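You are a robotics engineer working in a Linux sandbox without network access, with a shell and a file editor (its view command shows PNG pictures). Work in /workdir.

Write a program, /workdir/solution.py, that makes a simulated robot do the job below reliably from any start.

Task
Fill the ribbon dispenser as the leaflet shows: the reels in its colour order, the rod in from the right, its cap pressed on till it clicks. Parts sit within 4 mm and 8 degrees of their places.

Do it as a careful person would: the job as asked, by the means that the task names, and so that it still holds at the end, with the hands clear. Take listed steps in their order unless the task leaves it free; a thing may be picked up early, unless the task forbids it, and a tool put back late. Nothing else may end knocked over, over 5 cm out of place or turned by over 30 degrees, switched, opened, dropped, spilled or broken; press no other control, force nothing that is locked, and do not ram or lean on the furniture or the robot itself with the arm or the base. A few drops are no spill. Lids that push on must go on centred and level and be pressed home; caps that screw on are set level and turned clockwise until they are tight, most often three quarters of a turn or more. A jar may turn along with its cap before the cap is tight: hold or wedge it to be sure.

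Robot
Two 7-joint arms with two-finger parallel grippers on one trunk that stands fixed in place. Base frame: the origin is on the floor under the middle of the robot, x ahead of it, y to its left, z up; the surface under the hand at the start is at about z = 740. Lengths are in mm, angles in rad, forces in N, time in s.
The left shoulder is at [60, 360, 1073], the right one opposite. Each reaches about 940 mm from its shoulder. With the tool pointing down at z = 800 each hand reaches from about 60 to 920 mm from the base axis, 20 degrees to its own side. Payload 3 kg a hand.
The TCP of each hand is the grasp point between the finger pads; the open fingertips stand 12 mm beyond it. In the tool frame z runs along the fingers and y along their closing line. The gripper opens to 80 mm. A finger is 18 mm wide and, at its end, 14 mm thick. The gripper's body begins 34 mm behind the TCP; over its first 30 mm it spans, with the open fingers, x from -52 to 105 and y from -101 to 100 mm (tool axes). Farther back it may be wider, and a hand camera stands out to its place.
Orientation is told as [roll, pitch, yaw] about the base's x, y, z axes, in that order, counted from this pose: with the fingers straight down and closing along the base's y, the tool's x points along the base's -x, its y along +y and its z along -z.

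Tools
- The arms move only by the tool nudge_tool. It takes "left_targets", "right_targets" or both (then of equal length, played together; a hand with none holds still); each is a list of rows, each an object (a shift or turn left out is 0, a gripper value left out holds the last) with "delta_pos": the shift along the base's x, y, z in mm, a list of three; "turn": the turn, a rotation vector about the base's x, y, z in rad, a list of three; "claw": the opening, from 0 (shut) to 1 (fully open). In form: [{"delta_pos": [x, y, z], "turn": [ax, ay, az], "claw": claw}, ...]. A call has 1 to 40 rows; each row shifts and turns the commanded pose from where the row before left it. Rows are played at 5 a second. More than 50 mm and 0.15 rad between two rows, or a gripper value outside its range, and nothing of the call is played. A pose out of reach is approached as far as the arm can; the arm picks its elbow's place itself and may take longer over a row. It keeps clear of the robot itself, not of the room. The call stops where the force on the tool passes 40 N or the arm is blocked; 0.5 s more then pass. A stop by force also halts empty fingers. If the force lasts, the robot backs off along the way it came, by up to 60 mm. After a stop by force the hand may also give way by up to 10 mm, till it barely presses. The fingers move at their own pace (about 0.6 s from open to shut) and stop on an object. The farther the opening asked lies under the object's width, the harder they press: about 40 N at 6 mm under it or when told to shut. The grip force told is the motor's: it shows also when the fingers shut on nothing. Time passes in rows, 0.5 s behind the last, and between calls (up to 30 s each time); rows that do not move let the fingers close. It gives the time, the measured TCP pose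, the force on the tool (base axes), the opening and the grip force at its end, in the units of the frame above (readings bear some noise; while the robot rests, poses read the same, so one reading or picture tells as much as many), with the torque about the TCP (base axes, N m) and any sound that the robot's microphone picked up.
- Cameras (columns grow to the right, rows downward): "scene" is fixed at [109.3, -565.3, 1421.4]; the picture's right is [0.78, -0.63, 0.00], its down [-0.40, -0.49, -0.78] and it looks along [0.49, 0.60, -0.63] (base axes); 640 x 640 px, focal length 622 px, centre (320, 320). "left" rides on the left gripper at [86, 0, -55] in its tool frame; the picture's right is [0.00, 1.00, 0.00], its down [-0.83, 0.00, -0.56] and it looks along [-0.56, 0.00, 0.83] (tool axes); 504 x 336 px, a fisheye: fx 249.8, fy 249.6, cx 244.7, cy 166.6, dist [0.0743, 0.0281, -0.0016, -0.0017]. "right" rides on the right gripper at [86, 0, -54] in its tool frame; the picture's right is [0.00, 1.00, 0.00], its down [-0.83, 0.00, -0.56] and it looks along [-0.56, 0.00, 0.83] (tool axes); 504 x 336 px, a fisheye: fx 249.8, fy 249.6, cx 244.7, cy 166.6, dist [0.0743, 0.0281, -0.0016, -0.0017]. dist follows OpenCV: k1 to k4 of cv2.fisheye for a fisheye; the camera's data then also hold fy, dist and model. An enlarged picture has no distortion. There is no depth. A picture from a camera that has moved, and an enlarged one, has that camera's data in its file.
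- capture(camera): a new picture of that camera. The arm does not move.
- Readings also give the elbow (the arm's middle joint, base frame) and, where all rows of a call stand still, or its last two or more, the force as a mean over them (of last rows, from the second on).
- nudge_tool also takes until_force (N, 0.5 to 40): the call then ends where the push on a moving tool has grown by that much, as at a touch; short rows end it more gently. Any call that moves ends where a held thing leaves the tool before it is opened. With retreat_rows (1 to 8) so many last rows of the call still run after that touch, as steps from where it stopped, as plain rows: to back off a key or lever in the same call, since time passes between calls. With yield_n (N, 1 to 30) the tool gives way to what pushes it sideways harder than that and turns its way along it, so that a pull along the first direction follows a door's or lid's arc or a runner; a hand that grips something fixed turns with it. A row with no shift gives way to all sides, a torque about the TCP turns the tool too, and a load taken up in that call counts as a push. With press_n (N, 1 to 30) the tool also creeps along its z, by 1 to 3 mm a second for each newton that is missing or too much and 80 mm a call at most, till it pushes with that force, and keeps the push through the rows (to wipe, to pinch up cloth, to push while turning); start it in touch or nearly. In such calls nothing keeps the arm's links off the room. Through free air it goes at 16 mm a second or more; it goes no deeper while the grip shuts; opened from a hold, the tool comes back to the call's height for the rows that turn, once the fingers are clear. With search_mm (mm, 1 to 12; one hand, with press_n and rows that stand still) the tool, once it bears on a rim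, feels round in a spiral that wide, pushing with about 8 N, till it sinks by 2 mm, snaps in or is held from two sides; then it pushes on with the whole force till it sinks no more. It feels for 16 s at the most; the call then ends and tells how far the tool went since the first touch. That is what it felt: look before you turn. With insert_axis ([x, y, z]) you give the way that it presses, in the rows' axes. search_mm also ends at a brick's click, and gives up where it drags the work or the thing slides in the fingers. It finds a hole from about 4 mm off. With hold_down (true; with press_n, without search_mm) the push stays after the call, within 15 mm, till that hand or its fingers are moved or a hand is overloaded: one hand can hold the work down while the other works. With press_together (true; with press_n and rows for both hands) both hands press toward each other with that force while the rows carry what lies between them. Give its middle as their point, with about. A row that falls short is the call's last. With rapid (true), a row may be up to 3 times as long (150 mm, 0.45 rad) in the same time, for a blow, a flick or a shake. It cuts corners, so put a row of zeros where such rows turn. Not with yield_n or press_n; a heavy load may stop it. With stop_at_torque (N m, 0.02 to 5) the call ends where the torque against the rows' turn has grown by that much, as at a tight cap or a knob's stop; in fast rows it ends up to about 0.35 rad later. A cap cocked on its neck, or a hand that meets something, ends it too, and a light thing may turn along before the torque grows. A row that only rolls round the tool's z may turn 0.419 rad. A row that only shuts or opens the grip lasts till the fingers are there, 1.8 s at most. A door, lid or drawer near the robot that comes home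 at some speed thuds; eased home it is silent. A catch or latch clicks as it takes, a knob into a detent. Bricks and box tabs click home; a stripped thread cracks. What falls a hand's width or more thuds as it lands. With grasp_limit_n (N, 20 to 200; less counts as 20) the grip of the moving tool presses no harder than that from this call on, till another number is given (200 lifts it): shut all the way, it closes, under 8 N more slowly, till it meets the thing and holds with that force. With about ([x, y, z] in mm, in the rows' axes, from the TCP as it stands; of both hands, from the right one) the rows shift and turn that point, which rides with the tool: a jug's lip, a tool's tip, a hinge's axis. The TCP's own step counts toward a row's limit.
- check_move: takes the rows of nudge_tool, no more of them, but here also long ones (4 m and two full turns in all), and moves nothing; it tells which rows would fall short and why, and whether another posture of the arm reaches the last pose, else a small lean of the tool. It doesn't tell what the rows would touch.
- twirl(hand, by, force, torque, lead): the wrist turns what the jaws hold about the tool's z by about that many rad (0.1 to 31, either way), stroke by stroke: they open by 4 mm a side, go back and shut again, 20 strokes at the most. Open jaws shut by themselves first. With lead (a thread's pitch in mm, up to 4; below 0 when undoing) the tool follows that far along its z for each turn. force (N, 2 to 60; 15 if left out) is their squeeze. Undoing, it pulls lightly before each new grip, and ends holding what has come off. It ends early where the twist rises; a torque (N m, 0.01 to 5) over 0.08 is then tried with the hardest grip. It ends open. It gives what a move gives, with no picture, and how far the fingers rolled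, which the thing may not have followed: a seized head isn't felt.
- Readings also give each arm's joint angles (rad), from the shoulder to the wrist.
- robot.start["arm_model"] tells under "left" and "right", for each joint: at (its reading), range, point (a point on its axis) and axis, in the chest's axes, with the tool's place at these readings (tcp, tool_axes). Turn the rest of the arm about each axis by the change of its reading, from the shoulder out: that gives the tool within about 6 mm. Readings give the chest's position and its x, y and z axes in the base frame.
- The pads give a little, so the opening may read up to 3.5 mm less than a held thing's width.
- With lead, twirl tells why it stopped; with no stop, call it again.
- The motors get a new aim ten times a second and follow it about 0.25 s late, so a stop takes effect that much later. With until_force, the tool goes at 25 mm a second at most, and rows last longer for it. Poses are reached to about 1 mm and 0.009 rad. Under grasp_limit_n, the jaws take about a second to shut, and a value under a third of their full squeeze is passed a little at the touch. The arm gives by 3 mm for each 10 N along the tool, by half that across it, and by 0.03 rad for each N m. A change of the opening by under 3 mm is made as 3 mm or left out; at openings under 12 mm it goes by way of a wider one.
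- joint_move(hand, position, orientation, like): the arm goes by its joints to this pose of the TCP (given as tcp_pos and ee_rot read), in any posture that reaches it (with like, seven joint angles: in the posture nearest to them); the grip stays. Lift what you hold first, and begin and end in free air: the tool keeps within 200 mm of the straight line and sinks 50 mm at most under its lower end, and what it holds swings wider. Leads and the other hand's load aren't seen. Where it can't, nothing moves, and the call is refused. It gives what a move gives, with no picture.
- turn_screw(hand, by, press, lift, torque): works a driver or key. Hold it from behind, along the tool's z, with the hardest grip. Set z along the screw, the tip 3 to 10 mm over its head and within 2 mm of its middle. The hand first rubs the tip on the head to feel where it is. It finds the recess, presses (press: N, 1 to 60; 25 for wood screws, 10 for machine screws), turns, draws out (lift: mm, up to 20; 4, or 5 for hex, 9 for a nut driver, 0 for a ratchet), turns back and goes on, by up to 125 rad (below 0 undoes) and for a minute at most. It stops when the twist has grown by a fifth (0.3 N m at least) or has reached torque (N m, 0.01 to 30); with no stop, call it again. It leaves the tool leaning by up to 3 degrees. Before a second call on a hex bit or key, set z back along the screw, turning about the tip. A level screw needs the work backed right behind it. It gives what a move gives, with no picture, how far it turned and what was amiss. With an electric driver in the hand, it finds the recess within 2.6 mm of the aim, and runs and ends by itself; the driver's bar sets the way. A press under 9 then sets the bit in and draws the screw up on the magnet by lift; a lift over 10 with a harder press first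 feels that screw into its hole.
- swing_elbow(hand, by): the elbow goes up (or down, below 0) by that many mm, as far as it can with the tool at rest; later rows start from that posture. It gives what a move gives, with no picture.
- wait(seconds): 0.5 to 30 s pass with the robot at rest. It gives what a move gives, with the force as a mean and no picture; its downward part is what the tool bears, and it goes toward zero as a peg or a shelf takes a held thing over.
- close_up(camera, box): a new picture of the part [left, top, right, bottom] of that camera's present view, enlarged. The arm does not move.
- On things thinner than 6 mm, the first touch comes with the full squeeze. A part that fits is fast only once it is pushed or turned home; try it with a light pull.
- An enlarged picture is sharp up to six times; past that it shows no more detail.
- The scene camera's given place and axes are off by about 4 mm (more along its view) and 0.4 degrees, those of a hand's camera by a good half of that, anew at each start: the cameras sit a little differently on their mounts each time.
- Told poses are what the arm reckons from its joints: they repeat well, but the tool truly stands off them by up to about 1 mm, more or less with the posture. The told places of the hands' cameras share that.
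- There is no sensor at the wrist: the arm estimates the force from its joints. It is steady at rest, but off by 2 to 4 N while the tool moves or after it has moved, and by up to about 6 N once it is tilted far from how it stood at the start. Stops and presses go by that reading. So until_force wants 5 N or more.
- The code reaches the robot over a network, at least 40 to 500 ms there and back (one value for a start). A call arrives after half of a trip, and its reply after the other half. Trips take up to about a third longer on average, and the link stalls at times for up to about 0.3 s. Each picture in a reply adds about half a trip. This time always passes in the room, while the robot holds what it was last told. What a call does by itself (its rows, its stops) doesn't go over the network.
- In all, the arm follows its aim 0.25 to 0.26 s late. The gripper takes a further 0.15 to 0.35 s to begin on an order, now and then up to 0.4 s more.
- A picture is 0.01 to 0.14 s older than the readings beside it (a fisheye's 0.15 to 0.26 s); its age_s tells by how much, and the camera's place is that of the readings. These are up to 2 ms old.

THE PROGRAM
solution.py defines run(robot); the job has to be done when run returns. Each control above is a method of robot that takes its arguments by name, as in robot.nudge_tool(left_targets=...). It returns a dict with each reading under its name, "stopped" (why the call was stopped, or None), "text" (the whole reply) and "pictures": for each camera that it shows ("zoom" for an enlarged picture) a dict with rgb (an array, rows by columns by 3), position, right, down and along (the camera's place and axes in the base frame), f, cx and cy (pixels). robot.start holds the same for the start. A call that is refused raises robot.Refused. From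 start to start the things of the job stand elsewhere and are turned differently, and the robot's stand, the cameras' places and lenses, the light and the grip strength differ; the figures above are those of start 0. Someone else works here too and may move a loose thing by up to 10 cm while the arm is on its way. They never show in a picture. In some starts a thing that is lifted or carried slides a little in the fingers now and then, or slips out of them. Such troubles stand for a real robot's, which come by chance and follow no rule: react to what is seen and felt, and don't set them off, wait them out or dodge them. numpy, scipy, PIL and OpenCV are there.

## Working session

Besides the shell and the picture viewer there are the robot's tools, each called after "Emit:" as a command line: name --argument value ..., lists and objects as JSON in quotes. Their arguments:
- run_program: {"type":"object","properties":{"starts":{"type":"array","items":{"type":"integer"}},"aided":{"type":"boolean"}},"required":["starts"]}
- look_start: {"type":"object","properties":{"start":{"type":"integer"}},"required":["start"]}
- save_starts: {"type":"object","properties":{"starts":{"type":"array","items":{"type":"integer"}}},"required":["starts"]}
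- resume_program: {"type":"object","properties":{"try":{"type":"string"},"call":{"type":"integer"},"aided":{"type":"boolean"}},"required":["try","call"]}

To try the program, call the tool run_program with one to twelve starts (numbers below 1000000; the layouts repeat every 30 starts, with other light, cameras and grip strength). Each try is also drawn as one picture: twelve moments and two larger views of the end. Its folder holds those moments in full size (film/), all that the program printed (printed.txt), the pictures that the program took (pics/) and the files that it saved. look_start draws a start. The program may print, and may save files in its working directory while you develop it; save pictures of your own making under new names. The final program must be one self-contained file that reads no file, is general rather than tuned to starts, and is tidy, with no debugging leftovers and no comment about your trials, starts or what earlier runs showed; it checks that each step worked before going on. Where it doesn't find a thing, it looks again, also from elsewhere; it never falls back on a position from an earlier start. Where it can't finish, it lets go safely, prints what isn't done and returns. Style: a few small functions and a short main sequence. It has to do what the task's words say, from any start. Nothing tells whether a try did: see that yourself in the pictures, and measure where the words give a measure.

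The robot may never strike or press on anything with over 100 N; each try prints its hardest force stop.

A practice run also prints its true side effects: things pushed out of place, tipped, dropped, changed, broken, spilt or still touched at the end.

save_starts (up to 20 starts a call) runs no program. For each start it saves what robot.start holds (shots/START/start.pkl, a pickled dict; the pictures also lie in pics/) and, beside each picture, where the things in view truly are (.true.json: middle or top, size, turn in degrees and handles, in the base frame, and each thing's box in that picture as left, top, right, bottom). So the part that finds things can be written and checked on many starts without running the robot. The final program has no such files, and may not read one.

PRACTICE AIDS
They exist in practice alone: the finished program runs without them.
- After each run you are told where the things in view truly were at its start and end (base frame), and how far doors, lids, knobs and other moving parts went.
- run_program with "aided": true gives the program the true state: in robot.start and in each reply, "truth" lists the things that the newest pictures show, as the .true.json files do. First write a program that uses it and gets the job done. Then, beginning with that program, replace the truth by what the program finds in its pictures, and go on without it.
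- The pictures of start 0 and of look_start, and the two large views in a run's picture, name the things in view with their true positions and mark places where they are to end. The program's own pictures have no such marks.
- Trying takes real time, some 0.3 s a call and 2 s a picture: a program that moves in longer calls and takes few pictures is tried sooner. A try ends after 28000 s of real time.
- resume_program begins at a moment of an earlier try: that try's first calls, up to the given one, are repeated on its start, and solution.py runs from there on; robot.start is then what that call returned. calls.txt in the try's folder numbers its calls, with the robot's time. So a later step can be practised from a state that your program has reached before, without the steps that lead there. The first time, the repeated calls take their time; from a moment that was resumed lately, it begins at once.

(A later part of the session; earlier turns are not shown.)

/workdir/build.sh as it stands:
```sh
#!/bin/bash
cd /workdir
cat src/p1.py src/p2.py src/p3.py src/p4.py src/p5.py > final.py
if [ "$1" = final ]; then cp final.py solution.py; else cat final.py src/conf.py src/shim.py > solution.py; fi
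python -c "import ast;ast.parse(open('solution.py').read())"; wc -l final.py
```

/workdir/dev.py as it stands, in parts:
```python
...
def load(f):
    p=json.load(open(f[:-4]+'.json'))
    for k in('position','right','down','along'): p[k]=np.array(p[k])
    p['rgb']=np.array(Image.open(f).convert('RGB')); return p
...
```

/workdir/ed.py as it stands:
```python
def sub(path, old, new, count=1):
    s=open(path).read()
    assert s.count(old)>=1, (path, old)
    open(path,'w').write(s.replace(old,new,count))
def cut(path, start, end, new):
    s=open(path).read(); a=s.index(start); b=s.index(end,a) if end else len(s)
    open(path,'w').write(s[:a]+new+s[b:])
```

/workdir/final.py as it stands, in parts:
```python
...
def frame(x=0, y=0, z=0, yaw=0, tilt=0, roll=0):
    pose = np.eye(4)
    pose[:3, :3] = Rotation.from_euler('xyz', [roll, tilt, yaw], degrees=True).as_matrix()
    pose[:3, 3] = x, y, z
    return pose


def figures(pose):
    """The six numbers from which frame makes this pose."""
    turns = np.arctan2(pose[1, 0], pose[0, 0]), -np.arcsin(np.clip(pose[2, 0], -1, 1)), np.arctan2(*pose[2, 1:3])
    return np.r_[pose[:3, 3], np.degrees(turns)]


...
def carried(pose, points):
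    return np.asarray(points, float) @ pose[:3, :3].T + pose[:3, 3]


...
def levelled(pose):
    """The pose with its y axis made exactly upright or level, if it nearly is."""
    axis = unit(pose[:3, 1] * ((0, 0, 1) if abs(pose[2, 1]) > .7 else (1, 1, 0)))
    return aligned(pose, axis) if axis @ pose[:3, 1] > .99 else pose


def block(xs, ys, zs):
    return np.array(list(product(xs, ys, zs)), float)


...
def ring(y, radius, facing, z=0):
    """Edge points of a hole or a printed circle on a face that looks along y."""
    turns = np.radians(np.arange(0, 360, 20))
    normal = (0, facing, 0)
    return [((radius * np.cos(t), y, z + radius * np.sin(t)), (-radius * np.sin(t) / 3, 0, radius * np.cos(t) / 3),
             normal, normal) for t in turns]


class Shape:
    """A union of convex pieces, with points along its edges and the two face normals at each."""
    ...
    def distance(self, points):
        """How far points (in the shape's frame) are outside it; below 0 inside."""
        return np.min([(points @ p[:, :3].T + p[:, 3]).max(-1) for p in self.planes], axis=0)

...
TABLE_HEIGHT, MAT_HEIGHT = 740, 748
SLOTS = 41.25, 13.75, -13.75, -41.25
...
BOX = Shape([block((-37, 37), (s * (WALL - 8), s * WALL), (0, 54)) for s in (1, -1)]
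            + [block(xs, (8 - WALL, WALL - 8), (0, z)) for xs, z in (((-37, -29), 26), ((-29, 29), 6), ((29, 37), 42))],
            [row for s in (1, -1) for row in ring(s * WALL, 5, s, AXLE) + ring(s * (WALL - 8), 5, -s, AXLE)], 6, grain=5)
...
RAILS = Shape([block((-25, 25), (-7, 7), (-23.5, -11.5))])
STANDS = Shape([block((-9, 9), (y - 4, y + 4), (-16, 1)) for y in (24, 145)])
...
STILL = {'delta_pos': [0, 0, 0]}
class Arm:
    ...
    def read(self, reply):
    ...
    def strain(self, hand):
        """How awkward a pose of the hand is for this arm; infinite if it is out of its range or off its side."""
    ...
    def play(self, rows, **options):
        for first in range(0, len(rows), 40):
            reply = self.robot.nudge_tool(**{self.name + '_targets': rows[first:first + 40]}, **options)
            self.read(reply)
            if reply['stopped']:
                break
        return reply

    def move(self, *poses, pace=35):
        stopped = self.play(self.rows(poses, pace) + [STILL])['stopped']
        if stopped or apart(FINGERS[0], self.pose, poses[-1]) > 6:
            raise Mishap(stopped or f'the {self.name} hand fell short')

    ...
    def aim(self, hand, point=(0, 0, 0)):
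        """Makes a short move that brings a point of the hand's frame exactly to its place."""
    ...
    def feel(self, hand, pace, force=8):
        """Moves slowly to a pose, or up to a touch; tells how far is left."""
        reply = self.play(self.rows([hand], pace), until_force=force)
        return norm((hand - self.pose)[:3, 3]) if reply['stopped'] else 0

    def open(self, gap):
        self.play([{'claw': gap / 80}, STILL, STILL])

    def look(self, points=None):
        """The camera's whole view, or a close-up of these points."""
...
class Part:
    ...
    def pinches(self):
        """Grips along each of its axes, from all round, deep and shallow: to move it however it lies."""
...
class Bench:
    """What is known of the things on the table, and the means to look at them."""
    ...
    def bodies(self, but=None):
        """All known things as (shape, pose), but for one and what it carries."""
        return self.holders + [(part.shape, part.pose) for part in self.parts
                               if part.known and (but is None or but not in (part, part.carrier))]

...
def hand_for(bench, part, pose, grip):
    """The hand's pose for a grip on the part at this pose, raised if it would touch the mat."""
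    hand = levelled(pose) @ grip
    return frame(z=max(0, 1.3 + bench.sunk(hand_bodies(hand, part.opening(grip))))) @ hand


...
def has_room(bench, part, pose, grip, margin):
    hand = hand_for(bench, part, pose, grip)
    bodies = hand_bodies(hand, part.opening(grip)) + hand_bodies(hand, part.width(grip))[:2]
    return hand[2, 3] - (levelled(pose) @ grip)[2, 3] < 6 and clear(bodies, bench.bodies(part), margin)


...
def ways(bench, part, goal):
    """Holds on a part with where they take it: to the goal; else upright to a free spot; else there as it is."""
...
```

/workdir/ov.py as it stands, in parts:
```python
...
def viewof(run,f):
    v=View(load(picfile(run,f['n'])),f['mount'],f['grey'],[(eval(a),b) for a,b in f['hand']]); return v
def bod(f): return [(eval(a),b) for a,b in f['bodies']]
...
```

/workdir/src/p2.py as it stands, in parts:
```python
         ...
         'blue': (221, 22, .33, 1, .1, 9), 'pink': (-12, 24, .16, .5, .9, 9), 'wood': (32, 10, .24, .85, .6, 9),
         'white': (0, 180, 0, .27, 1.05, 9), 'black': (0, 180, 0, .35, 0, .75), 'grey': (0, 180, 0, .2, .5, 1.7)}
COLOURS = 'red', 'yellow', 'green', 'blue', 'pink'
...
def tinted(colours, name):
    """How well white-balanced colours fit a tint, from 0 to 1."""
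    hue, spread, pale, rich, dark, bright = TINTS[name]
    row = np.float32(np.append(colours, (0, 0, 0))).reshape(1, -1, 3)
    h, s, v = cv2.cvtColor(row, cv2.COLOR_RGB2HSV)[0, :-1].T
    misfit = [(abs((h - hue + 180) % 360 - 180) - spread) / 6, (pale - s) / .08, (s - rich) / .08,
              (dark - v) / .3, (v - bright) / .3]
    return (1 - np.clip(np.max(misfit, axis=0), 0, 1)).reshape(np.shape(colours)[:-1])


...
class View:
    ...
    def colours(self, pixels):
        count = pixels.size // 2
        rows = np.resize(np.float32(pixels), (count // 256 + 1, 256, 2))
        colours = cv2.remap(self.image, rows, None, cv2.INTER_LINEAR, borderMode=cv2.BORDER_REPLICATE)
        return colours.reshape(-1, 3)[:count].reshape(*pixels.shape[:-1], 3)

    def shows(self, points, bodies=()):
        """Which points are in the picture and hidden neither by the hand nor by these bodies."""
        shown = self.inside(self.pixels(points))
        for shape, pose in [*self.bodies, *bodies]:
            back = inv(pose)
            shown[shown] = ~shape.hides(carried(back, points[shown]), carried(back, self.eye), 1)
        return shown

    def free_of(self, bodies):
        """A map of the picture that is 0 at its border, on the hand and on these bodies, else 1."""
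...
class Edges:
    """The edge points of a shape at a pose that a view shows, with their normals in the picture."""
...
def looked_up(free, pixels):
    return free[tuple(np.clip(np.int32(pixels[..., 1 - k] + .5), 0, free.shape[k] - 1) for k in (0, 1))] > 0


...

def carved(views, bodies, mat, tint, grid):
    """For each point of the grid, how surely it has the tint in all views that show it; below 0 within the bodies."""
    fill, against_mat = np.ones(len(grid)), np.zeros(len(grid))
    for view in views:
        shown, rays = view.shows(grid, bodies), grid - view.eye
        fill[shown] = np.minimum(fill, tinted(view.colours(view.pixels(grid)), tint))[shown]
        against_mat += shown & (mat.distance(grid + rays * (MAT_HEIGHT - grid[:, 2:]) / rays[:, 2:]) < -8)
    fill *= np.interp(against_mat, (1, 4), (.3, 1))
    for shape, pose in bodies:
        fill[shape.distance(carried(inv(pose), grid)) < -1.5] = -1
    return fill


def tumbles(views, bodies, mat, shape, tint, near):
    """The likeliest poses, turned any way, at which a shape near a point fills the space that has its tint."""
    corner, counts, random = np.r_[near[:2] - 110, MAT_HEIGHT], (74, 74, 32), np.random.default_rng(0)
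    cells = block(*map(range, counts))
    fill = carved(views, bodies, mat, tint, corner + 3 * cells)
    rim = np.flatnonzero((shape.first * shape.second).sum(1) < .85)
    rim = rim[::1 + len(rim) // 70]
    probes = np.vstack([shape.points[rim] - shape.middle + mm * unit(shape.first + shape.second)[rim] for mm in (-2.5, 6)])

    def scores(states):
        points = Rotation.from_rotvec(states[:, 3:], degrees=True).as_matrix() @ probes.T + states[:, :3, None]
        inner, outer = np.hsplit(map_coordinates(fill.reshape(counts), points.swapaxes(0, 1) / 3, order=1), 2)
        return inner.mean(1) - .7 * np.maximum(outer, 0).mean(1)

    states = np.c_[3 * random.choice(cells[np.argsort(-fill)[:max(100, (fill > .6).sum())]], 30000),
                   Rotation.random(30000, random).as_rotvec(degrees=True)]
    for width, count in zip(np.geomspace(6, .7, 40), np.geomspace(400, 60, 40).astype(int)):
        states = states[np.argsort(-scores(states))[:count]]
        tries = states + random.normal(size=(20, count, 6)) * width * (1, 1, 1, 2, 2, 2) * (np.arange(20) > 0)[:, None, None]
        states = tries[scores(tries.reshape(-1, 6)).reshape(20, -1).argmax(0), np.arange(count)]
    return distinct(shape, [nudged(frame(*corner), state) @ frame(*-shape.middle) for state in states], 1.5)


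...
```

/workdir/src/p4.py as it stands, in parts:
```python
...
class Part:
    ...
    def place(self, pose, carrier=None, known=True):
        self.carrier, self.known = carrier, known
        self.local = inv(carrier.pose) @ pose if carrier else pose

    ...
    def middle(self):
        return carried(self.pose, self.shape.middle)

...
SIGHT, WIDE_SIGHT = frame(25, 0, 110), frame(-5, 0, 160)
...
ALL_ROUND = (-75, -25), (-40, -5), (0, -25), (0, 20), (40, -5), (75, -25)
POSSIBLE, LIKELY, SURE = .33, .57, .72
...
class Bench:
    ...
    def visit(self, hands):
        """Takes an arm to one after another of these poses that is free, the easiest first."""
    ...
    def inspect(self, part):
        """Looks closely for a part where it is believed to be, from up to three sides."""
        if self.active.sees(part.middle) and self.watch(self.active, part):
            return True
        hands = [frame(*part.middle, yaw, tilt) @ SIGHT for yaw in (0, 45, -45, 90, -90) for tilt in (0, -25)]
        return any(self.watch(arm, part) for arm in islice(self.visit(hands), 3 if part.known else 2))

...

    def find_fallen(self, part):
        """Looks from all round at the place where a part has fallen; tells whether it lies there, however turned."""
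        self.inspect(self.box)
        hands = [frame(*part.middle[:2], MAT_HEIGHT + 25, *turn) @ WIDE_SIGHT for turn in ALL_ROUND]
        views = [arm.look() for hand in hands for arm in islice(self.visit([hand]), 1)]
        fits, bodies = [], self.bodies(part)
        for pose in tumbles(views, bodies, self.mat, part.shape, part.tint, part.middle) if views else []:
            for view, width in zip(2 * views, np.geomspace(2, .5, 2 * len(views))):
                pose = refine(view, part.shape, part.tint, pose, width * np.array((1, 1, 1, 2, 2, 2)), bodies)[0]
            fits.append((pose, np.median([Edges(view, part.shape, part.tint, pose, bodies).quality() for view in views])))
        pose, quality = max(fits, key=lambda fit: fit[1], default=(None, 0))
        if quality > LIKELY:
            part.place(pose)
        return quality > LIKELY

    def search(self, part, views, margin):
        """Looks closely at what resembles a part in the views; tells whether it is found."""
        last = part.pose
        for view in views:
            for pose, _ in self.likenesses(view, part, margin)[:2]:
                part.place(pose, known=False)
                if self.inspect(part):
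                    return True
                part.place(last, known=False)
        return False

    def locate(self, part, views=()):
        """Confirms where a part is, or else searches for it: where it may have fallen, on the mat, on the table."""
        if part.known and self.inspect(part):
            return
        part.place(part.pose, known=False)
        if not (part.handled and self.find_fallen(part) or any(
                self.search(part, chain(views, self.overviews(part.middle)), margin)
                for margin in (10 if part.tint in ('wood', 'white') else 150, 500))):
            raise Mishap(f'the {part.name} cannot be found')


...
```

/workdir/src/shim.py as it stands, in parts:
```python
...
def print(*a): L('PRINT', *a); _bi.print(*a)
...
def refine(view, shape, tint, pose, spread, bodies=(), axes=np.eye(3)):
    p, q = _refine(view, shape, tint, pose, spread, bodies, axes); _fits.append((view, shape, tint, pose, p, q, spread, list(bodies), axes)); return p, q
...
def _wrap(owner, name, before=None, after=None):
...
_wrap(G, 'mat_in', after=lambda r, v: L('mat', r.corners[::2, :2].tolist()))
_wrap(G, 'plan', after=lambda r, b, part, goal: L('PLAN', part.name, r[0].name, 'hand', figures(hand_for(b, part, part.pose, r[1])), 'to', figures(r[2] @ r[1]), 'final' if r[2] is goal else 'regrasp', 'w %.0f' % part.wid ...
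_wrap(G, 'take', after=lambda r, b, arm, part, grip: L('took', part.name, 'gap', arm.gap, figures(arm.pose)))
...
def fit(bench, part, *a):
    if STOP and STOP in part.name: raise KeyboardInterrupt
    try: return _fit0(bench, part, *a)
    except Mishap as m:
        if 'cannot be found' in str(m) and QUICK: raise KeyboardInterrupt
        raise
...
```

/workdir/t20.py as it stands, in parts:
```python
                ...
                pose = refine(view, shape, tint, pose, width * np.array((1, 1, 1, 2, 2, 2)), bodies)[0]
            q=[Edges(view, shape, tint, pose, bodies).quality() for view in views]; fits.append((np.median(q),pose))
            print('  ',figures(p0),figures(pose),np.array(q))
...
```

```bash
cd /workdir && cat > e4.py <<'EOF'
from ed import *
sub('src/p2.py', """         'white': (0, 180, 0, .27, 1.05, 9), 'black': (0, 180, 0, .35, 0, .75), 'grey': (0, 180, 0, .2, .5, 1.7)}""",
"""         'white': (0, 180, 0, .27, 1.05, 9), 'black': (0, 180, 0, .35, 0, .75), 'grey': (0, 180, 0, .2, .5, 1.7),
         'glaring wood': (52, 16, .19, .42, 2, 9)}""")
sub('src/p2.py', """    return (1 - np.clip(np.max(misfit, axis=0), 0, 1)).reshape(np.shape(colours)[:-1])
""", """    fit = (1 - np.clip(np.max(misfit, axis=0), 0, 1)).reshape(np.shape(colours)[:-1])
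    return np.maximum(fit, tinted(colours, 'glaring wood')) if name == 'wood' else fit
""")
cut('src/p2.py', "def carved(", "def tumbles(", '''def carved(views, bodies, mat, tint, grid):
    """For each point of the grid, how surely it has the tint in all views that show it; below 0 within the bodies."""
    fill, telling = np.ones(len(grid)), np.zeros(len(grid))
    for view in views:
        shown, pixels, rays = view.shows(grid, bodies), view.pixels(grid), grid - view.eye
        fill[shown] = np.minimum(fill, tinted(view.colours(pixels), tint))[shown]
        against_mat = mat.distance(grid + rays * (MAT_HEIGHT - grid[:, 2:]) / rays[:, 2:]) < -8
        telling += shown & against_mat & looked_up(view.free_of([body for body in bodies if body[0] is not BOX]), pixels)
    fill *= np.interp(telling, (0, 3), (.3, 1))
    for shape, pose in bodies:
        fill[shape.distance(carried(inv(pose), grid)) < -1.5] = -1
    return fill


''')
EOF
python e4.py; ./build.sh; python t20.py 019_start29:0 019_start11:1 019_start19:0 019_start7:0 019_start7:1 019_start16:0 019_start16:1; grep FALLEN runs/019*/log.txt | cut -c1-200
```

```text
1200 final.py
019_start29:0 6 views, t 22.9
   [607.03  78.18 752.35 -89.29  -6.61  90.29] [601.59  78.9  755.02 -90.56  -8.97  91.06] [0.19 0.22 0.22 0.27 0.26 0.27]
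   [607.97  77.16 752.2  -93.66  -3.65 -88.23] [616.67  78.89 755.1  -92.23  -8.54 -87.76] [0.2  0.2  0.2  0.24 0.21 0.22]
   [613.38  85.86 749.08   0.83   0.41  90.9 ] [610.32  86.16 750.22  -0.48  -0.23  90.84] [0.55 0.52 0.69 0.6  0.71 0.55]
   [610.08  75.62 750.15 -88.83   2.58 -93.04] [601.76  78.13 750.44 -90.24   0.53 -88.28] [0.22 0.27 0.3  0.23 0.31 0.21]
   [605.98  96.93 751.29  89.71   4.08 -90.32] [601.76  94.55 751.5   89.61  -2.67 -91.41] [0.22 0.26 0.18 0.26 0.23 0.2 ]
   [602.83  85.72 749.1  179.73   2.44 -90.5 ] [610.32  86.16 750.22 179.52   0.23 -90.84] [0.55 0.52 0.69 0.6  0.71 0.55]
019_start11:1 6 views, t 21.6
   [563.11  80.77 758.3   84.95   0.24  90.95] [562.99  80.07 757.34  83.79  -0.39  89.23] [0.57 0.75 0.7  0.82 0.76 0.78]
   [562.62  82.77 757.52  83.04   1.28 -87.69] [562.82  79.63 758.2   84.1   -0.29 -88.98] [0.32 0.33 0.4  0.52 0.39 0.52]
   [559.92  80.78 758.07  88.49  -0.72 -87.56] [562.81  79.64 758.17  84.1   -0.29 -89.11] [0.35 0.33 0.41 0.53 0.39 0.53]
   [562.27  80.26 776.06  88.13 -36.54  95.01] [560.79  74.23 778.89  83.69 -39.02  91.01] [0.11 0.17 0.24 0.27 0.26 0.24]
   [564.95  87.06 756.9   76.29   4.12 -89.14] [562.81  79.62 758.21  84.1   -0.29 -88.95] [0.33 0.33 0.4  0.52 0.39 0.52]
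   [561.39  78.47 776.39  87.93 -37.26 -87.  ] [557.24  74.7  778.04  80.43 -39.13 -84.41] [0.13 0.27 0.3  0.26 0.31 0.28]
019_start19:0 5 views, t 17.0
   [ 609.7   442.2   767.22  -29.91    1.4  -100.95] [610.17 440.32 768.04 -29.03   0.64 -94.96] [0.24 0.28 0.29 0.28 0.23]
   [609.56 438.17 749.64 139.66   1.86 -77.07] [609.61 439.37 750.52 139.69   0.16 -88.91] [0.82 0.59 0.87 0.72 0.64]
   [610.45 441.98 771.14 -47.17  -2.22 -57.65] [610.83 439.24 768.22 -49.27  -4.89 -52.9 ] [0.15 0.19 0.27 0.13 0.16]
   [ 606.29  439.98  750.1   -41.3     3.76 -101.56] [609.61 439.37 750.52 -40.77  -0.15 -91.11] [0.82 0.59 0.87 0.72 0.64]
   [612.34 438.43 765.89 169.71  -9.83 -88.11] [610.45 440.33 767.69 169.59  -3.67 -86.47] [0.23 0.29 0.29 0.27 0.23]
   [609.36 442.17 768.69 -56.13   3.89  81.34] [609.94 440.11 768.64 -55.74  -0.7   87.51] [0.24 0.29 0.29 0.25 0.25]
019_start7:0 6 views, t 18.6
   [612.23  21.15 775.12 -20.97 -29.34 177.62] [ 613.54   21.01  777.08  -24.85  -29.16 -178.82] [0.49 0.32 0.63 0.46 0.7  0.72]
019_start7:1 6 views, t 19.6
   [613.85  27.29 775.43 -21.09 -32.72 178.69] [ 615.15   27.45  776.99  -24.21  -32.3  -178.72] [0.44 0.33 0.62 0.39 0.67 0.68]
019_start16:0 5 views, t 16.5
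   [ 758.93 -336.43  757.54 -131.38   -3.23   88.97] [ 757.95 -336.41  757.86 -131.4    -0.22   89.93] [0.84 0.87 0.76 0.86 0.83]
   [ 758.34 -336.06  755.92  158.2    -8.53   98.12] [ 757.95 -336.42  757.86  158.78   -0.18   90.18] [0.83 0.87 0.75 0.86 0.83]
019_start16:1 6 views, t 16.8
   [629.6  -73.77 774.39   1.92 -47.6  176.4 ] [ 629.44  -74.32  775.96   -0.75  -47.51 -179.03] [0.67 0.47 0.36 0.4  0.67 0.81]
runs/019_start11/log.txt:[141 t237 cpu50] FALLEN True [ -6.9  50.6  37.7 -30.1  32.5 -47.4] err [ 0.3 -0.3  1.1] (y-90.0 t55)
runs/019_start11/log.txt:[183 t326 cpu72] FALLEN False [-14.5  48.2  37.6 -27.   32.3 -47.5] err [-10.7  44.7  29.6] (y161.0 t90)
runs/019_start11/log.txt:[380 t723 cpu168] FALLEN False [-265.3  135.9   -8.5  -86.    -3.1   87.4] err [-127.1  -42.9  -31.2] (y-90.0 t0)
runs/019_start16/log.txt:[244 t455 cpu46] FALLEN True [  44.4 -261.6    9.9  -95.3   -0.1  -90.1] err [ 1.  -0.3 -0.2] (y-111.0 t0)
runs/019_start16/log.txt:[392 t757 cpu67] FALLEN False [-86.2   0.8  69.2  -0.2   0.1   0.3] err [-1.8 -0.6 42.5] (y180.0 t90)
runs/019_start19/log.txt:[338 t530 cpu52] FALLEN True [-49.4 414.7   2.3 142.    0.2 -88.9] err [-1.4 -0.6  0.5] (y-104.0 t0)
runs/019_start22/log.txt:[174 t315 cpu53] FALLEN False [-85.2  14.3  89.4   0.   -0.1  -0.1] err [-2.6  0.1 66.8] (y-90.0 t0)
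runs/019_start22/log.txt:[283 t517 cpu74] FALLEN True [  -8.1 -205.1   10.1   -8.4   -0.2  -90.2] err [-0.5  0.3 -0.1] (y26.0 t0)
runs/019_start26/log.txt:[625 t1155 cpu69] FALLEN False [-51.9 126.2  10.5 -30.   -0.2   0.1] err [  1.    1.  -21.9] (y151.0 t90)
runs/019_start29/log.txt:[227 t358 cpu52] FALLEN False [-90.4  15.2  47.9  -0.3   0.1   0.3] err [ 11.4 -44.4  47.7] (y86.0 t90)
runs/019_start29/log.txt:[291 t470 cpu86] FALLEN False [-101.5   61.     2.8   -0.3   -0.2   90. ] err [-0.5  1.1  1.2] (y86.0 t90)
runs/019_start29/log.txt:[314 t521 cpu110] FALLEN False [-101.5   61.     2.7   -0.3   -0.2   90. ] err [-0.5  0.9  1.3] (y86.0 t90)
runs/019_start29/log.txt:[417 t693 cpu153] FALLEN False [-101.6   61.     2.9   -0.2   -0.1   90. ] err [-0.7  1.1  1.3] (y86.0 t90)
runs/019_start29/log.txt:[518 t855 cpu197] FALLEN False [-101.6   61.     3.    -0.3   -0.1   89.9] err [-0.5  1.1  1.3] (y86.0 t90)
runs/019_start7/log.txt:[306 t551 cpu50] FALLEN False [-62.4 106.6  89.5 -16.5   8.1   0. ] err [-11.7 -40.6  62. ] (y156.0 t90)
runs/019_start7/log.txt:[348 t634 cpu72] FALLEN False [-60.3 114.6  89.7 -16.9  11.4   0.1] err [-10.6 -38.5  62.2] (y157.0 t90)
```

```bash
cd /workdir && cat > e4.py <<'EOF'
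from ed import *
cut('src/p4.py', "    def find_fallen(", "    def search(", '''    def find_fallen(self, part):
        """Looks from all round at the place where a part has fallen; tells whether it lies there, however turned."""
        self.inspect(self.box)
        hands = [frame(*part.middle[:2], MAT_HEIGHT + 25, *turn) @ WIDE_SIGHT for turn in ALL_ROUND]
        views = [arm.look() for hand in hands for arm in islice(self.visit([hand]), 1)]
        fits, bodies = [], self.bodies(part)
        for pose in [part.pose, *tumbles(views, bodies, self.mat, part.shape, part.tint, part.middle)] if views else []:
            for view, width in zip(2 * views, np.geomspace(3, .5, 2 * len(views))):
                pose = refine(view, part.shape, part.tint, pose, width * np.array((1, 1, 1, 2, 2, 2)), bodies)[0]
            fits.append((pose, np.mean([Edges(view, part.shape, part.tint, pose, bodies).quality() for view in views])))
        pose, quality = max(fits, key=lambda fit: fit[1], default=(None, 0))
        if quality > .42:
            part.place(pose)
        return quality > LIKELY or quality > .42 and self.inspect(part)

''')
sub('src/p4.py', "for margin in (10 if part.tint in ('wood', 'white') else 150, 500)", "for margin in (-15 if part.tint in ('wood', 'white') else 150, 500)")
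sub('t20.py', "np.geomspace(2, .5,", "np.geomspace(3, .5,")
sub('t20.py', "np.median(q)", "np.mean(q)")
sub('src/shim.py', "_wrap(G, 'plan', after", """def _names():
    names = {id(v): k for k, v in globals().items() if isinstance(v, Shape)}; return names
_states = []
def _state(b, part, goal):
    _states.append(dict(n=_st['n'], parts=[(p.pose, p.known, p.carrier is b.box) for p in b.parts], part=b.parts.index(part), goal=goal, mat=b.mat.corners,
        holders=[(_names()[id(a)], p) for a, p in b.holders], arms=[(a.pose, a.home, a.gap) for a in b.arms]))
    _pk.dump(_states, open('states.pkl', 'wb'))
_wrap(G, 'plan', before=_state, after""")
EOF
python e4.py; ./build.sh; grep -n "mat \|SEATED\|mount" runs/019_start29/log.txt | cut -c1-200; awk '/watch left ok pic 270/{f=1} f' runs/019_start29/log.txt | head -14 | cut -c1-250; sed -n 268,278p runs/019_start29/calls.txt
```

```text
1200 final.py
1:[6 t6 cpu1] mat [[517.90087890625, -319.9839172363281], [814.9827880859375, -322.2517395019531], [820.3035888671875, 374.7687072753906], [523.2216796875, 377.0365295410156]]
12:[29 t36 cpu2] mount left [ 1.8 -0.9  0.5  0.   0.1 -0. ] grey [97.5 92.  86.5] box [709.3  25.7 748.   -0.2   0.    0. ]
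19:[47 t62 cpu2] mount right [-1.3  1.6  2.2 -0.1 -0.1 -0.1] grey [125.1 122.5 121.1] box [710.3  25.1 748.    0.   -0.    0. ]
24:[67 t91 cpu3] mat [[519.9998779296875, 374.9999084472656], [519.9998779296875, -319.9999694824219], [814.9998779296875, -319.9999694824219], [814.9998779296875, 374.9999084472656]]
81:[130 t204 cpu29] SEATED divider [-0.6 40.9 30.7  0.2  0.3  0.1] apart 1.3
127:[192 t306 cpu30] SEATED divider [-0.6 13.5 30.7 -0.1  0.2  0.1] apart 1.3
[270 t442 cpu64] watch left ok pic 270 divider wood q 0.96 0.96 0.96 0.96 at [609.5  87.1 751.2  -0.3  -0.2  90. ] moved 1.5 err [-0.5  1.1  1.2] (y86.0 t90)
[270 t442 cpu65] MISHAP in plan there is no way to take the divider
[270 t442 cpu65] MISHAP in fit there is no way to take the divider
[270 t442 cpu65] PRINT Mishap: there is no way to take the divider
[270 t442 cpu65] locate divider
[271 t442 cpu65] watch left ok pic 271 dispenser white q 0.88 at [711.   26.  748.4  -0.   -0.1  -0. ] moved 1.5 err [0.  0.  0.4] (y-90.0 t0)
[276 t452 cpu65] untwist left [-0.843, 0.082, 1.152, 2.243, 0.468, 0.682, -1.346] [-0.14, -0.185, 0.0, 2.419, 0.005, 0.906, -0.141] None
[291 t470 cpu86] FALLEN False [-101.5   61.     2.8   -0.3   -0.2   90. ] err [-0.5  1.1  1.2] (y86.0 t90)
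[292 t470 cpu87] search pic 292 divider wood q 0.32 0.55 0.55 0.54 at [609.8  87.1 750.5  -0.8  -0.4  90.5] moved 5.0 err [-0.2  1.1  0.5] (y86.0 t90)
[295 t498 cpu88] watch left ok pic 295 divider wood q 0.91 0.91 0.91 0.91 at [609.5  86.9 751.3  -0.3  -0.2  90. ] moved 5.7 err [-0.5  0.9  1.3] (y86.0 t90)
[295 t498 cpu88] MISHAP in plan there is no way to take the divider
[295 t498 cpu88] MISHAP in fit there is no way to take the divider
[295 t498 cpu88] PRINT Mishap: there is no way to take the divider
[295 t498 cpu88] locate divider
268 439.0 s check_move
269 441.8 s nudge_tool
270 441.9 s close_up
271 442.6 s close_up
272 442.8 s check_move
273 447.6 s nudge_tool
274 447.6 s capture
275 449.2 s nudge_tool
276 451.9 s joint_move
277 451.9 s check_move
278 456.1 s nudge_tool
```

```bash
cd /workdir && cat > t23.py <<'EOF'
import pickle,time
exec(open('/workdir/final.py').read())
np.set_printoptions(precision=1,suppress=True,linewidth=200)
class R: pass
def bench_for(s):
    r=R(); r.start=pickle.load(open(f'shots/{s}/start.pkl','rb')); return Bench(r)
def restore(run,k):
    st=pickle.load(open(f'runs/{run}/states.pkl','rb'))[k]; b=bench_for(0)
    for p,(pose,known,inbox) in zip(b.parts,st['parts']): p.place(pose,b.box if inbox else None,known)
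    b.mat=Shape([st['mat']],spacing=2000); b.holders=[(eval(a),p) for a,p in st['holders']]
    for a,(pose,home,gap) in zip(b.arms,st['arms']): a.pose,a.home,a.gap=pose,home,gap
    return b,b.parts[st['part']],st['goal']
def synth(bx,by,n_in=2):
    b=bench_for(0); b.box.place(frame(bx,by,748)); b.mat=Shape([block((bx-190,bx+110),(by-350,by+350),(0,2000))],spacing=2000)
    for a in b.arms: a.home[1,3]=by+400*a.side; a.pose=a.home
    for k,d in enumerate(b.dividers):
        p=frame(bx-125,by+154+42*k,771.5); b.holders.append((RAILS,p))
        d.place(b.box.pose@frame(y=SLOTS[k],z=29.5),b.box) if k<n_in else d.place(p)
    b.rod.place(frame(bx-125,by-280,764)); b.holders.append((STANDS,b.rod.pose))
    b.leaflet.place(frame(bx+170,by,740))
    return b
def show(b,part,goal,n=6):
    t=time.time(); k=0
    for arm,pose,grip,spot in islice(ways(b,part,goal),n):
        k+=1; print('  ',arm.name,figures(hand_for(b,part,pose,grip)),'w %.0f'%part.width(grip),'->','goal' if spot is goal else figures(spot))
    print(k,'ways, t %.1f'%(time.time()-t))
if __name__=='__main__':
    b=synth(711,26); part=b.dividers[2]; part.place(frame(609.5,87.1,751.2,-.3,-.2,90)); b.cap.place(frame(546,8,757,roll=90))
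    goal=b.box.pose@frame(y=SLOTS[2],z=29.5)
    show(b,part,goal)
    P=list(part.pinches()); print(len(P))
    for g in P:
        h=levelled(part.pose)@g
        s=min(a.strain(h) for a in b.arms)
        if s<np.inf: print(figures(h),part.width(g),s,hand_for(b,part,part.pose,g)[2,3]-h[2,3],has_room(b,part,part.pose,g,1.5))
EOF
python t23.py
```

```text
0 ways, t 0.1
193
[609.5  91.8 745.2  89.7 -30.   -0. ] 64.0 2.946009431455177 18.96408621030207 False
[609.4  72.6 753.8  89.7 -30.   -0. ] 64.0 2.890150586544929 10.436247372630532 False
[609.4  64.  758.1  89.7 -30.   -0. ] 64.0 2.87133008967432 6.137373346459867 False
[609.5  85.6 755.   89.7 -15.   -0. ] 64.0 2.4554358440720003 8.258423051429645 False
[609.4  69.9 759.   89.7 -15.   -0. ] 64.0 2.4846988126140896 4.199629437310364 False
[609.5  88.3 749.2  89.7  -0.   -0. ] 64.0 2.2544450784306305 12.100000053500025 False
[609.5  88.3 757.2  89.7  -0.   -0. ] 64.0 2.2527752639868823 4.100000053500025 False
[609.5  90.7 754.4  89.7  15.   -0. ] 64.0 2.379226173483896 8.828686620827284 False
[609.6 106.4 758.5  89.7  15.   -0. ] 64.0 2.3775411762584473 4.743208730168817 False
[609.5  84.3 744.2  89.7  30.   -0. ] 64.0 2.799198221322965 20.04199355753667 False
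[609.6 103.4 752.7  89.7  30.   -0. ] 64.0 2.798178607594668 11.466082734400175 False
[609.6 112.2 756.9  89.7  30.   -0. ] 64.0 2.7979251412039376 7.319676440406511 False
[609.5  88.4 745.7  89.7  45.   -0. ] 64.0 3.5018371169070557 18.424556291906356 False
[609.6 107.2 750.9  89.7  45.   -0. ] 64.0 3.5012366106051425 13.242274050648348 False
[609.6 114.  755.4  89.7  45.   -0. ] 64.0 3.5010468029887094 8.703783169928556 False
[609.5  90.3 746.4  89.7  60.   -0. ] 64.0 4.488048298079012 25.86584275879261 False
[609.6 107.5 750.6  89.7  60.   -0. ] 64.0 4.487063089030449 21.655375553406316 False
[609.6 114.7 754.1  89.7  60.   -0. ] 64.0 4.486641910267827 18.20643891511213 False
```

```bash
cd /workdir && cat > x2.py <<'EOF'


def run(robot):
    b = Bench(robot); arm = b.arms[1]
    print(figures(arm.pose), arm.gap)
    hand = frame(563, 80, 748 + 6 + 12, -6)
    arm.move(frame(z=60) @ arm.pose, frame(z=80) @ hand)
    arm.open(76)
    arm.aim(frame(z=30) @ hand)
    robot.capture(camera='right')
    print('left', arm.feel(frame(z=-3) @ hand, 1.5, 6), figures(arm.pose), arm.force)
    robot.capture(camera='scene')
    robot.close_up(camera='scene', box=[200, 200, 400, 400])
    arm.play([{'claw': 0}] + 3 * [STILL])
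    print('gap', arm.gap, figures(arm.pose), arm.force)
    robot.capture(camera='right')
    arm.move(frame(z=70) @ arm.pose, pace=15)
    print('gap', arm.gap, figures(arm.pose), arm.force)
    robot.capture(camera='right')
EOF
cat final.py x2.py > solution.py
```

```text
(no output)
```

Emit:
resume_program --try "019_start11" --call 163 --aided true

```text
start 11: the program crashed; ended at 297 s after 0 calls; force stops 0; side effects: none; picture: runs/020_start11/film.png
truly, at the start (base frame, mm): divider middle [435.0, 355.0, 771.0], turned -90.0 degrees; divider middle [435.0, 313.0, 771.0], turned -90.0 degrees; divider middle [435.0, 271.0, 771.0], turned -90.0 degrees; divider middle [435.0, 229.0, 771.0], turned -90.0 degrees; ribbon reel middle [612.0, -177.0, 758.0], turned -13.0 degrees; ribbon reel middle [588.0, 233.0, 758.0], turned 75.0 degrees; ribbon reel middle [554.0, 368.0, 758.0], turned -74.0 degrees; ribbon reel middle [627.0, -88.0, 758.0], turned 61.0 degrees; ribbon reel middle [642.0, 367.0, 758.0], turned 89.0 degrees; wooden rod middle [435.0, -123.0, 764.0], turned -86.0 degrees; end cap middle [437.0, 23.0, 757.0], turned -91.0 degrees; ribbon dispenser middle [560.0, 75.0, 775.0], turned -90.0 degrees; ribbon dispenser board middle [520.0, 75.0, 752.0], turned -90.0 degrees; ribbon dispenser leaflet middle [839.0, 64.0, 873.0], turned -88.0 degrees
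truly, at the end (base frame, mm): divider middle [435.0, 355.0, 771.0], turned -90.0 degrees; divider middle [435.0, 313.0, 771.0], turned -90.0 degrees; divider middle [435.0, 271.0, 771.0], turned -90.0 degrees; divider middle [563.0, 80.0, 756.0], turned 161.0 degrees; ribbon reel middle [612.0, -177.0, 758.0], turned -13.0 degrees; ribbon reel middle [588.0, 233.0, 758.0], turned 74.0 degrees; ribbon reel middle [554.0, 368.0, 758.0], turned -74.0 degrees; ribbon reel middle [627.0, -88.0, 758.0], turned 61.0 degrees; ribbon reel middle [642.0, 367.0, 758.0], turned 88.0 degrees; wooden rod middle [435.0, -123.0, 764.0], turned -85.0 degrees; end cap middle [437.0, 23.0, 757.0], turned -91.0 degrees; ribbon dispenser middle [564.0, 77.0, 775.0], turned -93.0 degrees; ribbon dispenser board middle [520.0, 75.0, 752.0], turned -90.0 degrees; ribbon dispenser leaflet middle [839.0, 64.0, 873.0], turned -88.0 degrees
Traceback (most recent call last):
  File "solution.py", line 1204, in run
    b = Bench(robot); arm = b.arms[1]
  File "solution.py", line 685, in __init__
    self.robot, self.arms = robot, [Arm(robot, 'left', 1), Arm(robot, 'right', -1)]
                                    ~~~^^^^^^^^^^^^^^^^^^
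  File "solution.py", line 494, in __init__
    self.first_view, self.first_pose = View(robot.start['pictures'][name]), self.pose
                                            ~~~~~~~~~~~~~~~~~~~~~~~^^^^^^
KeyError: 'left'
```

```bash
cd /workdir && python - <<'EOF'
s=open('x2.py').read()
s=s.replace("    b = Bench(robot);","    robot.start = dict(robot.start, pictures={h: robot.capture(camera=h)['pictures'][h] for h in ('left', 'right')})\n    b = Bench(robot);")
open('x2.py','w').write(s)
EOF
cat final.py x2.py > solution.py
```

```text
(no output)
```

Emit:
resume_program --try "019_start11" --call 163 --aided true

```text
start 11: the program ran to its end; ended at 319 s after 16 calls; force stops 0; side effects: ribbons divider3 is still touched; picture: runs/021_start11/film.png
truly, at the start (base frame, mm): divider middle [435.0, 355.0, 771.0], turned -90.0 degrees; divider middle [435.0, 313.0, 771.0], turned -90.0 degrees; divider middle [435.0, 271.0, 771.0], turned -90.0 degrees; divider middle [435.0, 229.0, 771.0], turned -90.0 degrees; ribbon reel middle [612.0, -177.0, 758.0], turned -13.0 degrees; ribbon reel middle [588.0, 233.0, 758.0], turned 75.0 degrees; ribbon reel middle [554.0, 368.0, 758.0], turned -74.0 degrees; ribbon reel middle [627.0, -88.0, 758.0], turned 61.0 degrees; ribbon reel middle [642.0, 367.0, 758.0], turned 89.0 degrees; wooden rod middle [435.0, -123.0, 764.0], turned -86.0 degrees; end cap middle [437.0, 23.0, 757.0], turned -91.0 degrees; ribbon dispenser middle [560.0, 75.0, 775.0], turned -90.0 degrees; ribbon dispenser board middle [520.0, 75.0, 752.0], turned -90.0 degrees; ribbon dispenser leaflet middle [839.0, 64.0, 873.0], turned -88.0 degrees
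truly, at the end (base frame, mm): divider middle [435.0, 355.0, 771.0], turned -90.0 degrees; divider middle [435.0, 313.0, 771.0], turned -90.0 degrees; divider middle [435.0, 271.0, 771.0], turned -90.0 degrees; divider middle [563.0, 80.0, 826.0], turned -133.0 degrees; ribbon reel middle [612.0, -177.0, 758.0], turned -13.0 degrees; ribbon reel middle [588.0, 233.0, 758.0], turned 74.0 degrees; ribbon reel middle [554.0, 368.0, 758.0], turned -74.0 degrees; ribbon reel middle [627.0, -88.0, 758.0], turned 61.0 degrees; ribbon reel middle [642.0, 367.0, 758.0], turned 88.0 degrees; wooden rod middle [435.0, -123.0, 764.0], turned -85.0 degrees; end cap middle [437.0, 23.0, 757.0], turned -91.0 degrees; ribbon dispenser middle [564.0, 77.0, 775.0], turned -93.0 degrees; ribbon dispenser board middle [520.0, 75.0, 752.0], turned -90.0 degrees; ribbon dispenser leaflet middle [839.0, 64.0, 873.0], turned -88.0 degrees
[535.3        108.1        895.9         44.80529958 -25.21014299
   0.        ] 62.7
left 4.405678154382116 [ 5.62900000e+02  7.98000000e+01  7.67400000e+02 -6.01605685e+00
  1.14591559e-01 -1.14591559e-01] [-0.6  1.6  0.7]
gap 63.0 [ 5.62900000e+02  7.98000000e+01  7.67400000e+02 -6.01605685e+00
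  1.14591559e-01 -1.14591559e-01] [-0.5  1.6  0.3]
gap 63.0 [ 5.63200000e+02  7.92000000e+01  8.37600000e+02 -6.01605685e+00
 -0.00000000e+00  1.14591559e-01] [-1.3  0.6 -1. ]
```

```bash
cd /workdir && python - <<'EOF'
import pickle
M=pickle.load(open('/workdir/runs/019_start11/moves.pkl','rb'))
for m in M:
    if 144<=m[0]<=153: print(m[0],m[1],len(m[2]),m[3],m[4],m[5],m[7],m[8])
EOF
python ov.py 019_start11 147 153 123
```

```text
145 right 23 [499.2, 118.3, 856.5] [0.613, -0.058, -1.026] None [-0.1, 3.1, -1.6] 79.9
146 right 3 [499.2, 118.4, 856.5] [0.613, -0.058, -1.026] None [0.3, 3.1, -1.5] 63.0
148 right 3 [498.1, 116.7, 856.6] [0.605, -0.063, -1.033] None [-0.8, 2.1, -2.0] 63.0
149 right 14 [527.1, 135.8, 807.4] [0.606, -0.063, -1.031] None [0.4, 2.0, -1.2] 63.0
150 right 3 [527.1, 135.7, 807.2] [0.614, -0.061, -1.034] None [0.6, 1.0, -1.3] 63.0
151 right 4 [526.9, 136.3, 811.2] [0.62, -0.059, -1.033] None [-0.4, 2.1, 4.8] 0.0
152 right 3 [526.6, 136.2, 811.3] [0.62, -0.059, -1.033] None [0.2, 2.2, -1.6] 62.7
```

View /workdir/v/m.png

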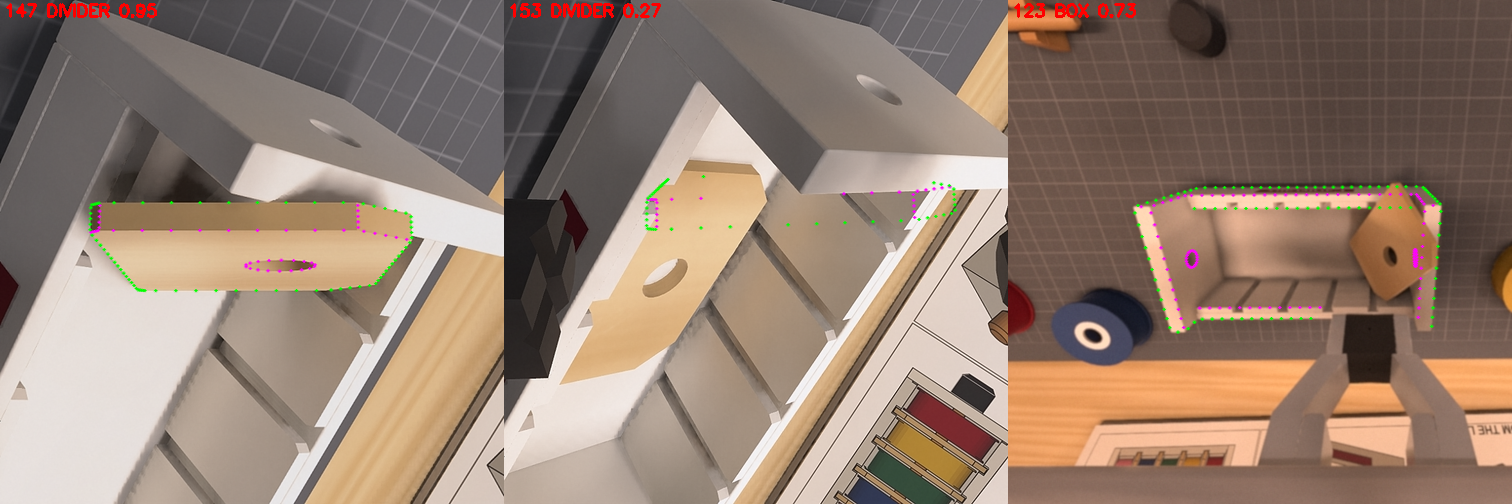

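```bash
cd /workdir && cat > t24.py <<'EOF'
import sys,glob,re
from collections import Counter
C=Counter()
for f in sorted(sum((glob.glob(f'/workdir/runs/{a}/log.txt') for a in sys.argv[1:]),[])):
    cur=None; held=False; out=[]
    for l in open(f):
        m=re.search(r'PLAN (\w+)( reel)? .* (final|regrasp)',l)
        if m: cur=('reel' if m[2] else m[1],m[3]); held=False
        if '] took' in l: held=True
        if '] release' in l: held=False
        m=re.search(r'feel left ([\d.]+)',l)
        if m and held and cur[1]=='final':
            bad=float(m[1])>3; C[cur[0],bad]+=1
            if bad and cur[0]!='cap': out.append(f"{cur[0]}@{l.split()[0][1:]}:{m[1]}")
    print(f.split('/')[-2],out)
print(C)
EOF
python t24.py '01[5-9]*'
```

```text
015_start0 []
015_start1 ['divider@115:33.9']
015_start10 []
015_start12 []
015_start21 []
015_start4 []
015_start5 []
015_start9 ['divider@113:26.2']
016_start10 []
016_start12 []
016_start2 []
016_start3 []
016_start5 []
016_start6 []
016_start7 ['divider@135:19.0']
016_start8 []
017_start11 []
017_start13 []
017_start14 []
017_start15 []
017_start2 []
017_start5 ['divider@238:21.0', 'divider@305:27.1']
018_start14 ['divider@256:28.4', 'divider@264:25.9', 'divider@352:23.2']
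018_start16 []
018_start17 []
018_start18 ['divider@186:19.3', 'divider@194:18.0', 'divider@202:18.3', 'divider@206:20.6']
018_start19 []
018_start20 []
019_start11 []
019_start14 ['divider@123:23.3', 'divider@131:6.1', 'divider@137:23.1', 'divider@141:6.1', 'divider@183:22.1']
019_start16 []
019_start17 ['divider@165:23.2']
019_start19 []
019_start22 []
019_start25 []
019_start26 []
019_start29 []
019_start3 []
019_start5 []
019_start7 []
Counter({('rod', False): 230, ('reel', False): 115, ('divider', False): 114, ('cap', True): 25, ('cap', False): 21, ('divider', True): 18})
```

```bash
cd /workdir && python - <<'EOF'
import json
for t in json.load(open('shots/0/pics/000_scene.true.json'))['things']: print(t['name'],t['size'],t['centre'])
EOF
python ov.py 019_start29 270 295; cp v/m.png v/m1.png;  python ov.py 019_start14 120 121 134; python - <<'EOF'
import cv2,numpy as np
a=cv2.imread('/workdir/v/m1.png'); b=cv2.imread('/workdir/v/m.png')
w=max(a.shape[1],b.shape[1]); cv2.imwrite('/workdir/v/m.png',np.vstack([np.pad(i,((0,0),(0,w-i.shape[1]),(0,0))) for i in (a,b)]))
EOF
```

```text
divider [4.0, 64.0, 47.0] [535.0, 255.0, 771.0]
divider [4.0, 64.0, 47.0] [535.0, 213.0, 771.0]
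divider [4.0, 64.0, 47.0] [535.0, 171.0, 771.0]
divider [4.0, 64.0, 47.0] [535.0, 129.0, 771.0]
ribbon reel [56.0, 56.0, 20.0] [741.0, -283.0, 758.0]
ribbon reel [56.0, 56.0, 20.0] [745.0, 142.0, 758.0]
ribbon reel [56.0, 56.0, 20.0] [635.0, 235.0, 758.0]
ribbon reel [56.0, 56.0, 20.0] [713.0, -182.0, 758.0]
ribbon reel [56.0, 56.0, 20.0] [742.0, 267.0, 758.0]
wooden rod [22.0, 22.0, 180.0] [535.0, -223.0, 764.0]
end cap [22.0, 22.0, 18.0] [615.0, -134.0, 757.0]
ribbon dispenser [150.0, 74.0, 54.0] [660.0, -25.0, 775.0]
ribbon dispenser board [700.0, 300.0, 25.0] [620.0, -25.0, 752.0]
ribbon dispenser leaflet [420.0, 193.0, 265.0] [935.0, 20.0, 873.0]
```

View /workdir/v/m.png

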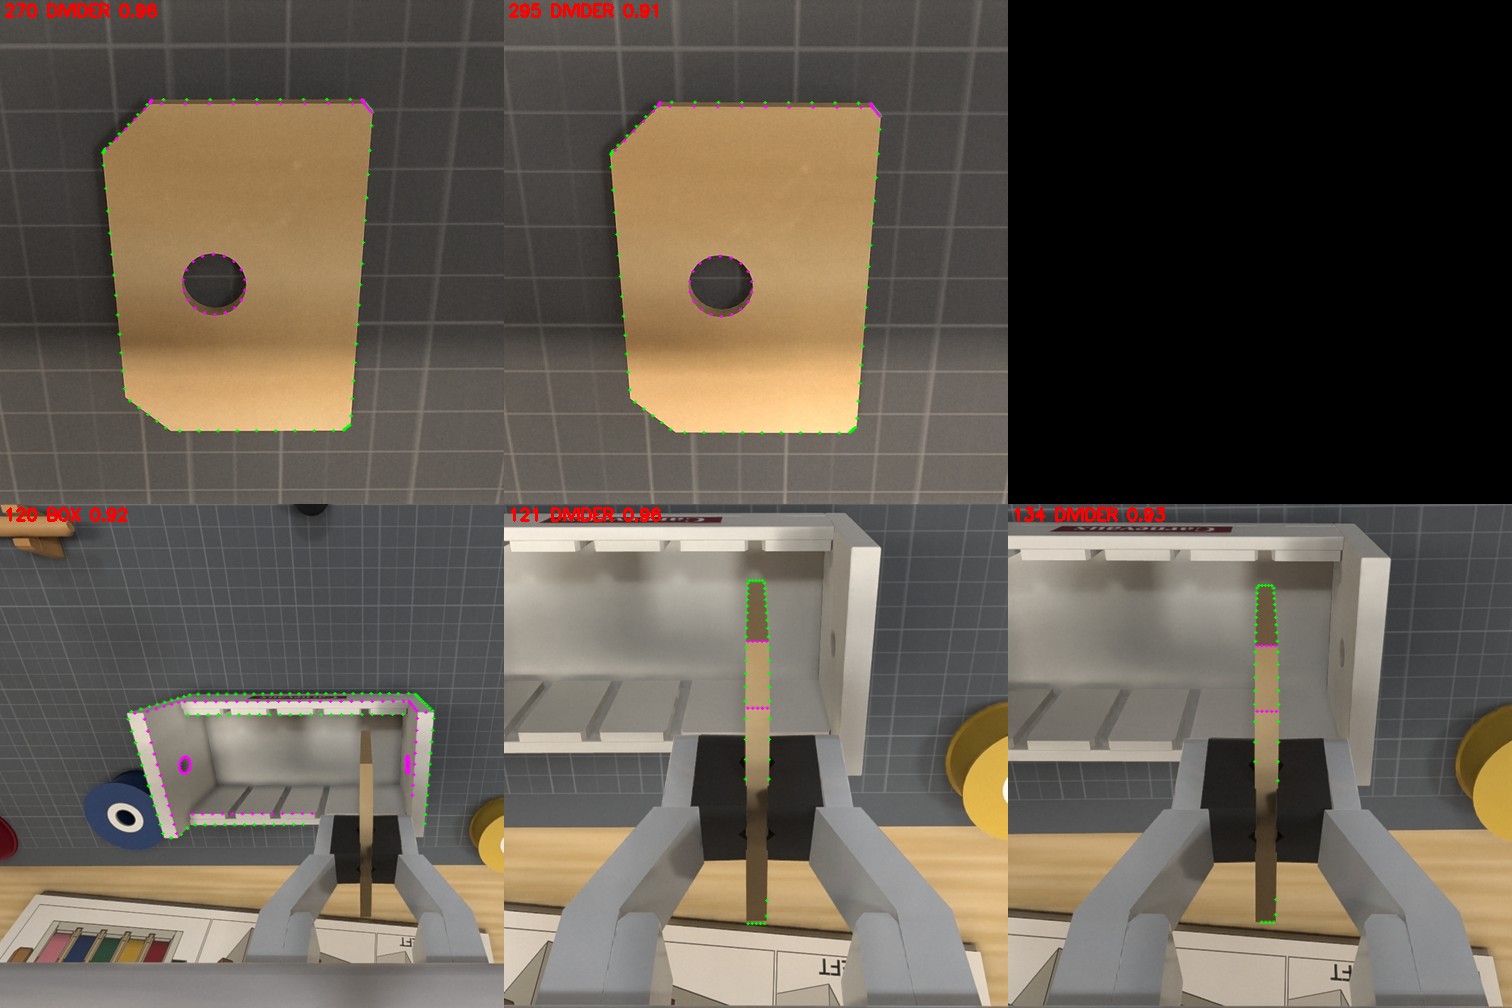

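```bash
cd /workdir && cat > t25.py <<'EOF'
from ov import *
import glob,os
def div(h): return Shape([np.vstack([block((-x, x), (-h, h), (z,)) for x, z in ((30.5, -23.5), (32, -22), (32, 14.7), (24, 23.5))])], ring(2, 6, 1, 4.5) + ring(-2, 6, -1, 4.5), least=5)
S={h:div(h) for h in (2,2.04,2.08,2.12)}
rows={h:[] for h in S}; B=[]
def err(f,shape,p,name):
    c=carried(p,shape.middle); T=[t for t in f['truth'] if t['name']==name]
    if not T: return None
    return c-min(T,key=lambda t:norm(c-t['centre']))['centre']
for d in sorted(glob.glob('runs/019*')):
    run=os.path.basename(d); F=fits(run)
    for a,f in zip(F,F[1:]):
        if f['tag']=='hold' and f['shape']=='DIVIDER' and a['shape']=='BOX':
            eb=err(a,BOX,a['p'],'ribbon dispenser')
            if eb is None: continue
            v=viewof(run,f)
            for h,sh in S.items():
                p,q=refine(v,sh,'wood',f['p0'],f['spread'],bod(f),f['axes']); rows[h].append(np.r_[err(f,sh,p,'divider')-eb,q])
            B.append(eb)
print(len(B),'box',np.mean(B,0),np.std(B,0))
for h in S: print(h,np.mean(rows[h],0),np.std(rows[h],0))
EOF
python t25.py
```

```text
48 box [ 0.12 -0.05  0.48] [0.58 0.78 0.18]
2 [-0.45 -0.16  1.02  0.91] [0.5  0.41 1.1  0.06]
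2.04 [-0.27 -0.15  0.9   0.91] [0.56 0.44 1.07 0.05]
2.08 [ 0.1  -0.19  0.4   0.89] [1.02 0.42 1.53 0.06]
2.12 [ 0.94 -0.16 -0.73  0.84] [1.5  0.42 2.18 0.06]
```

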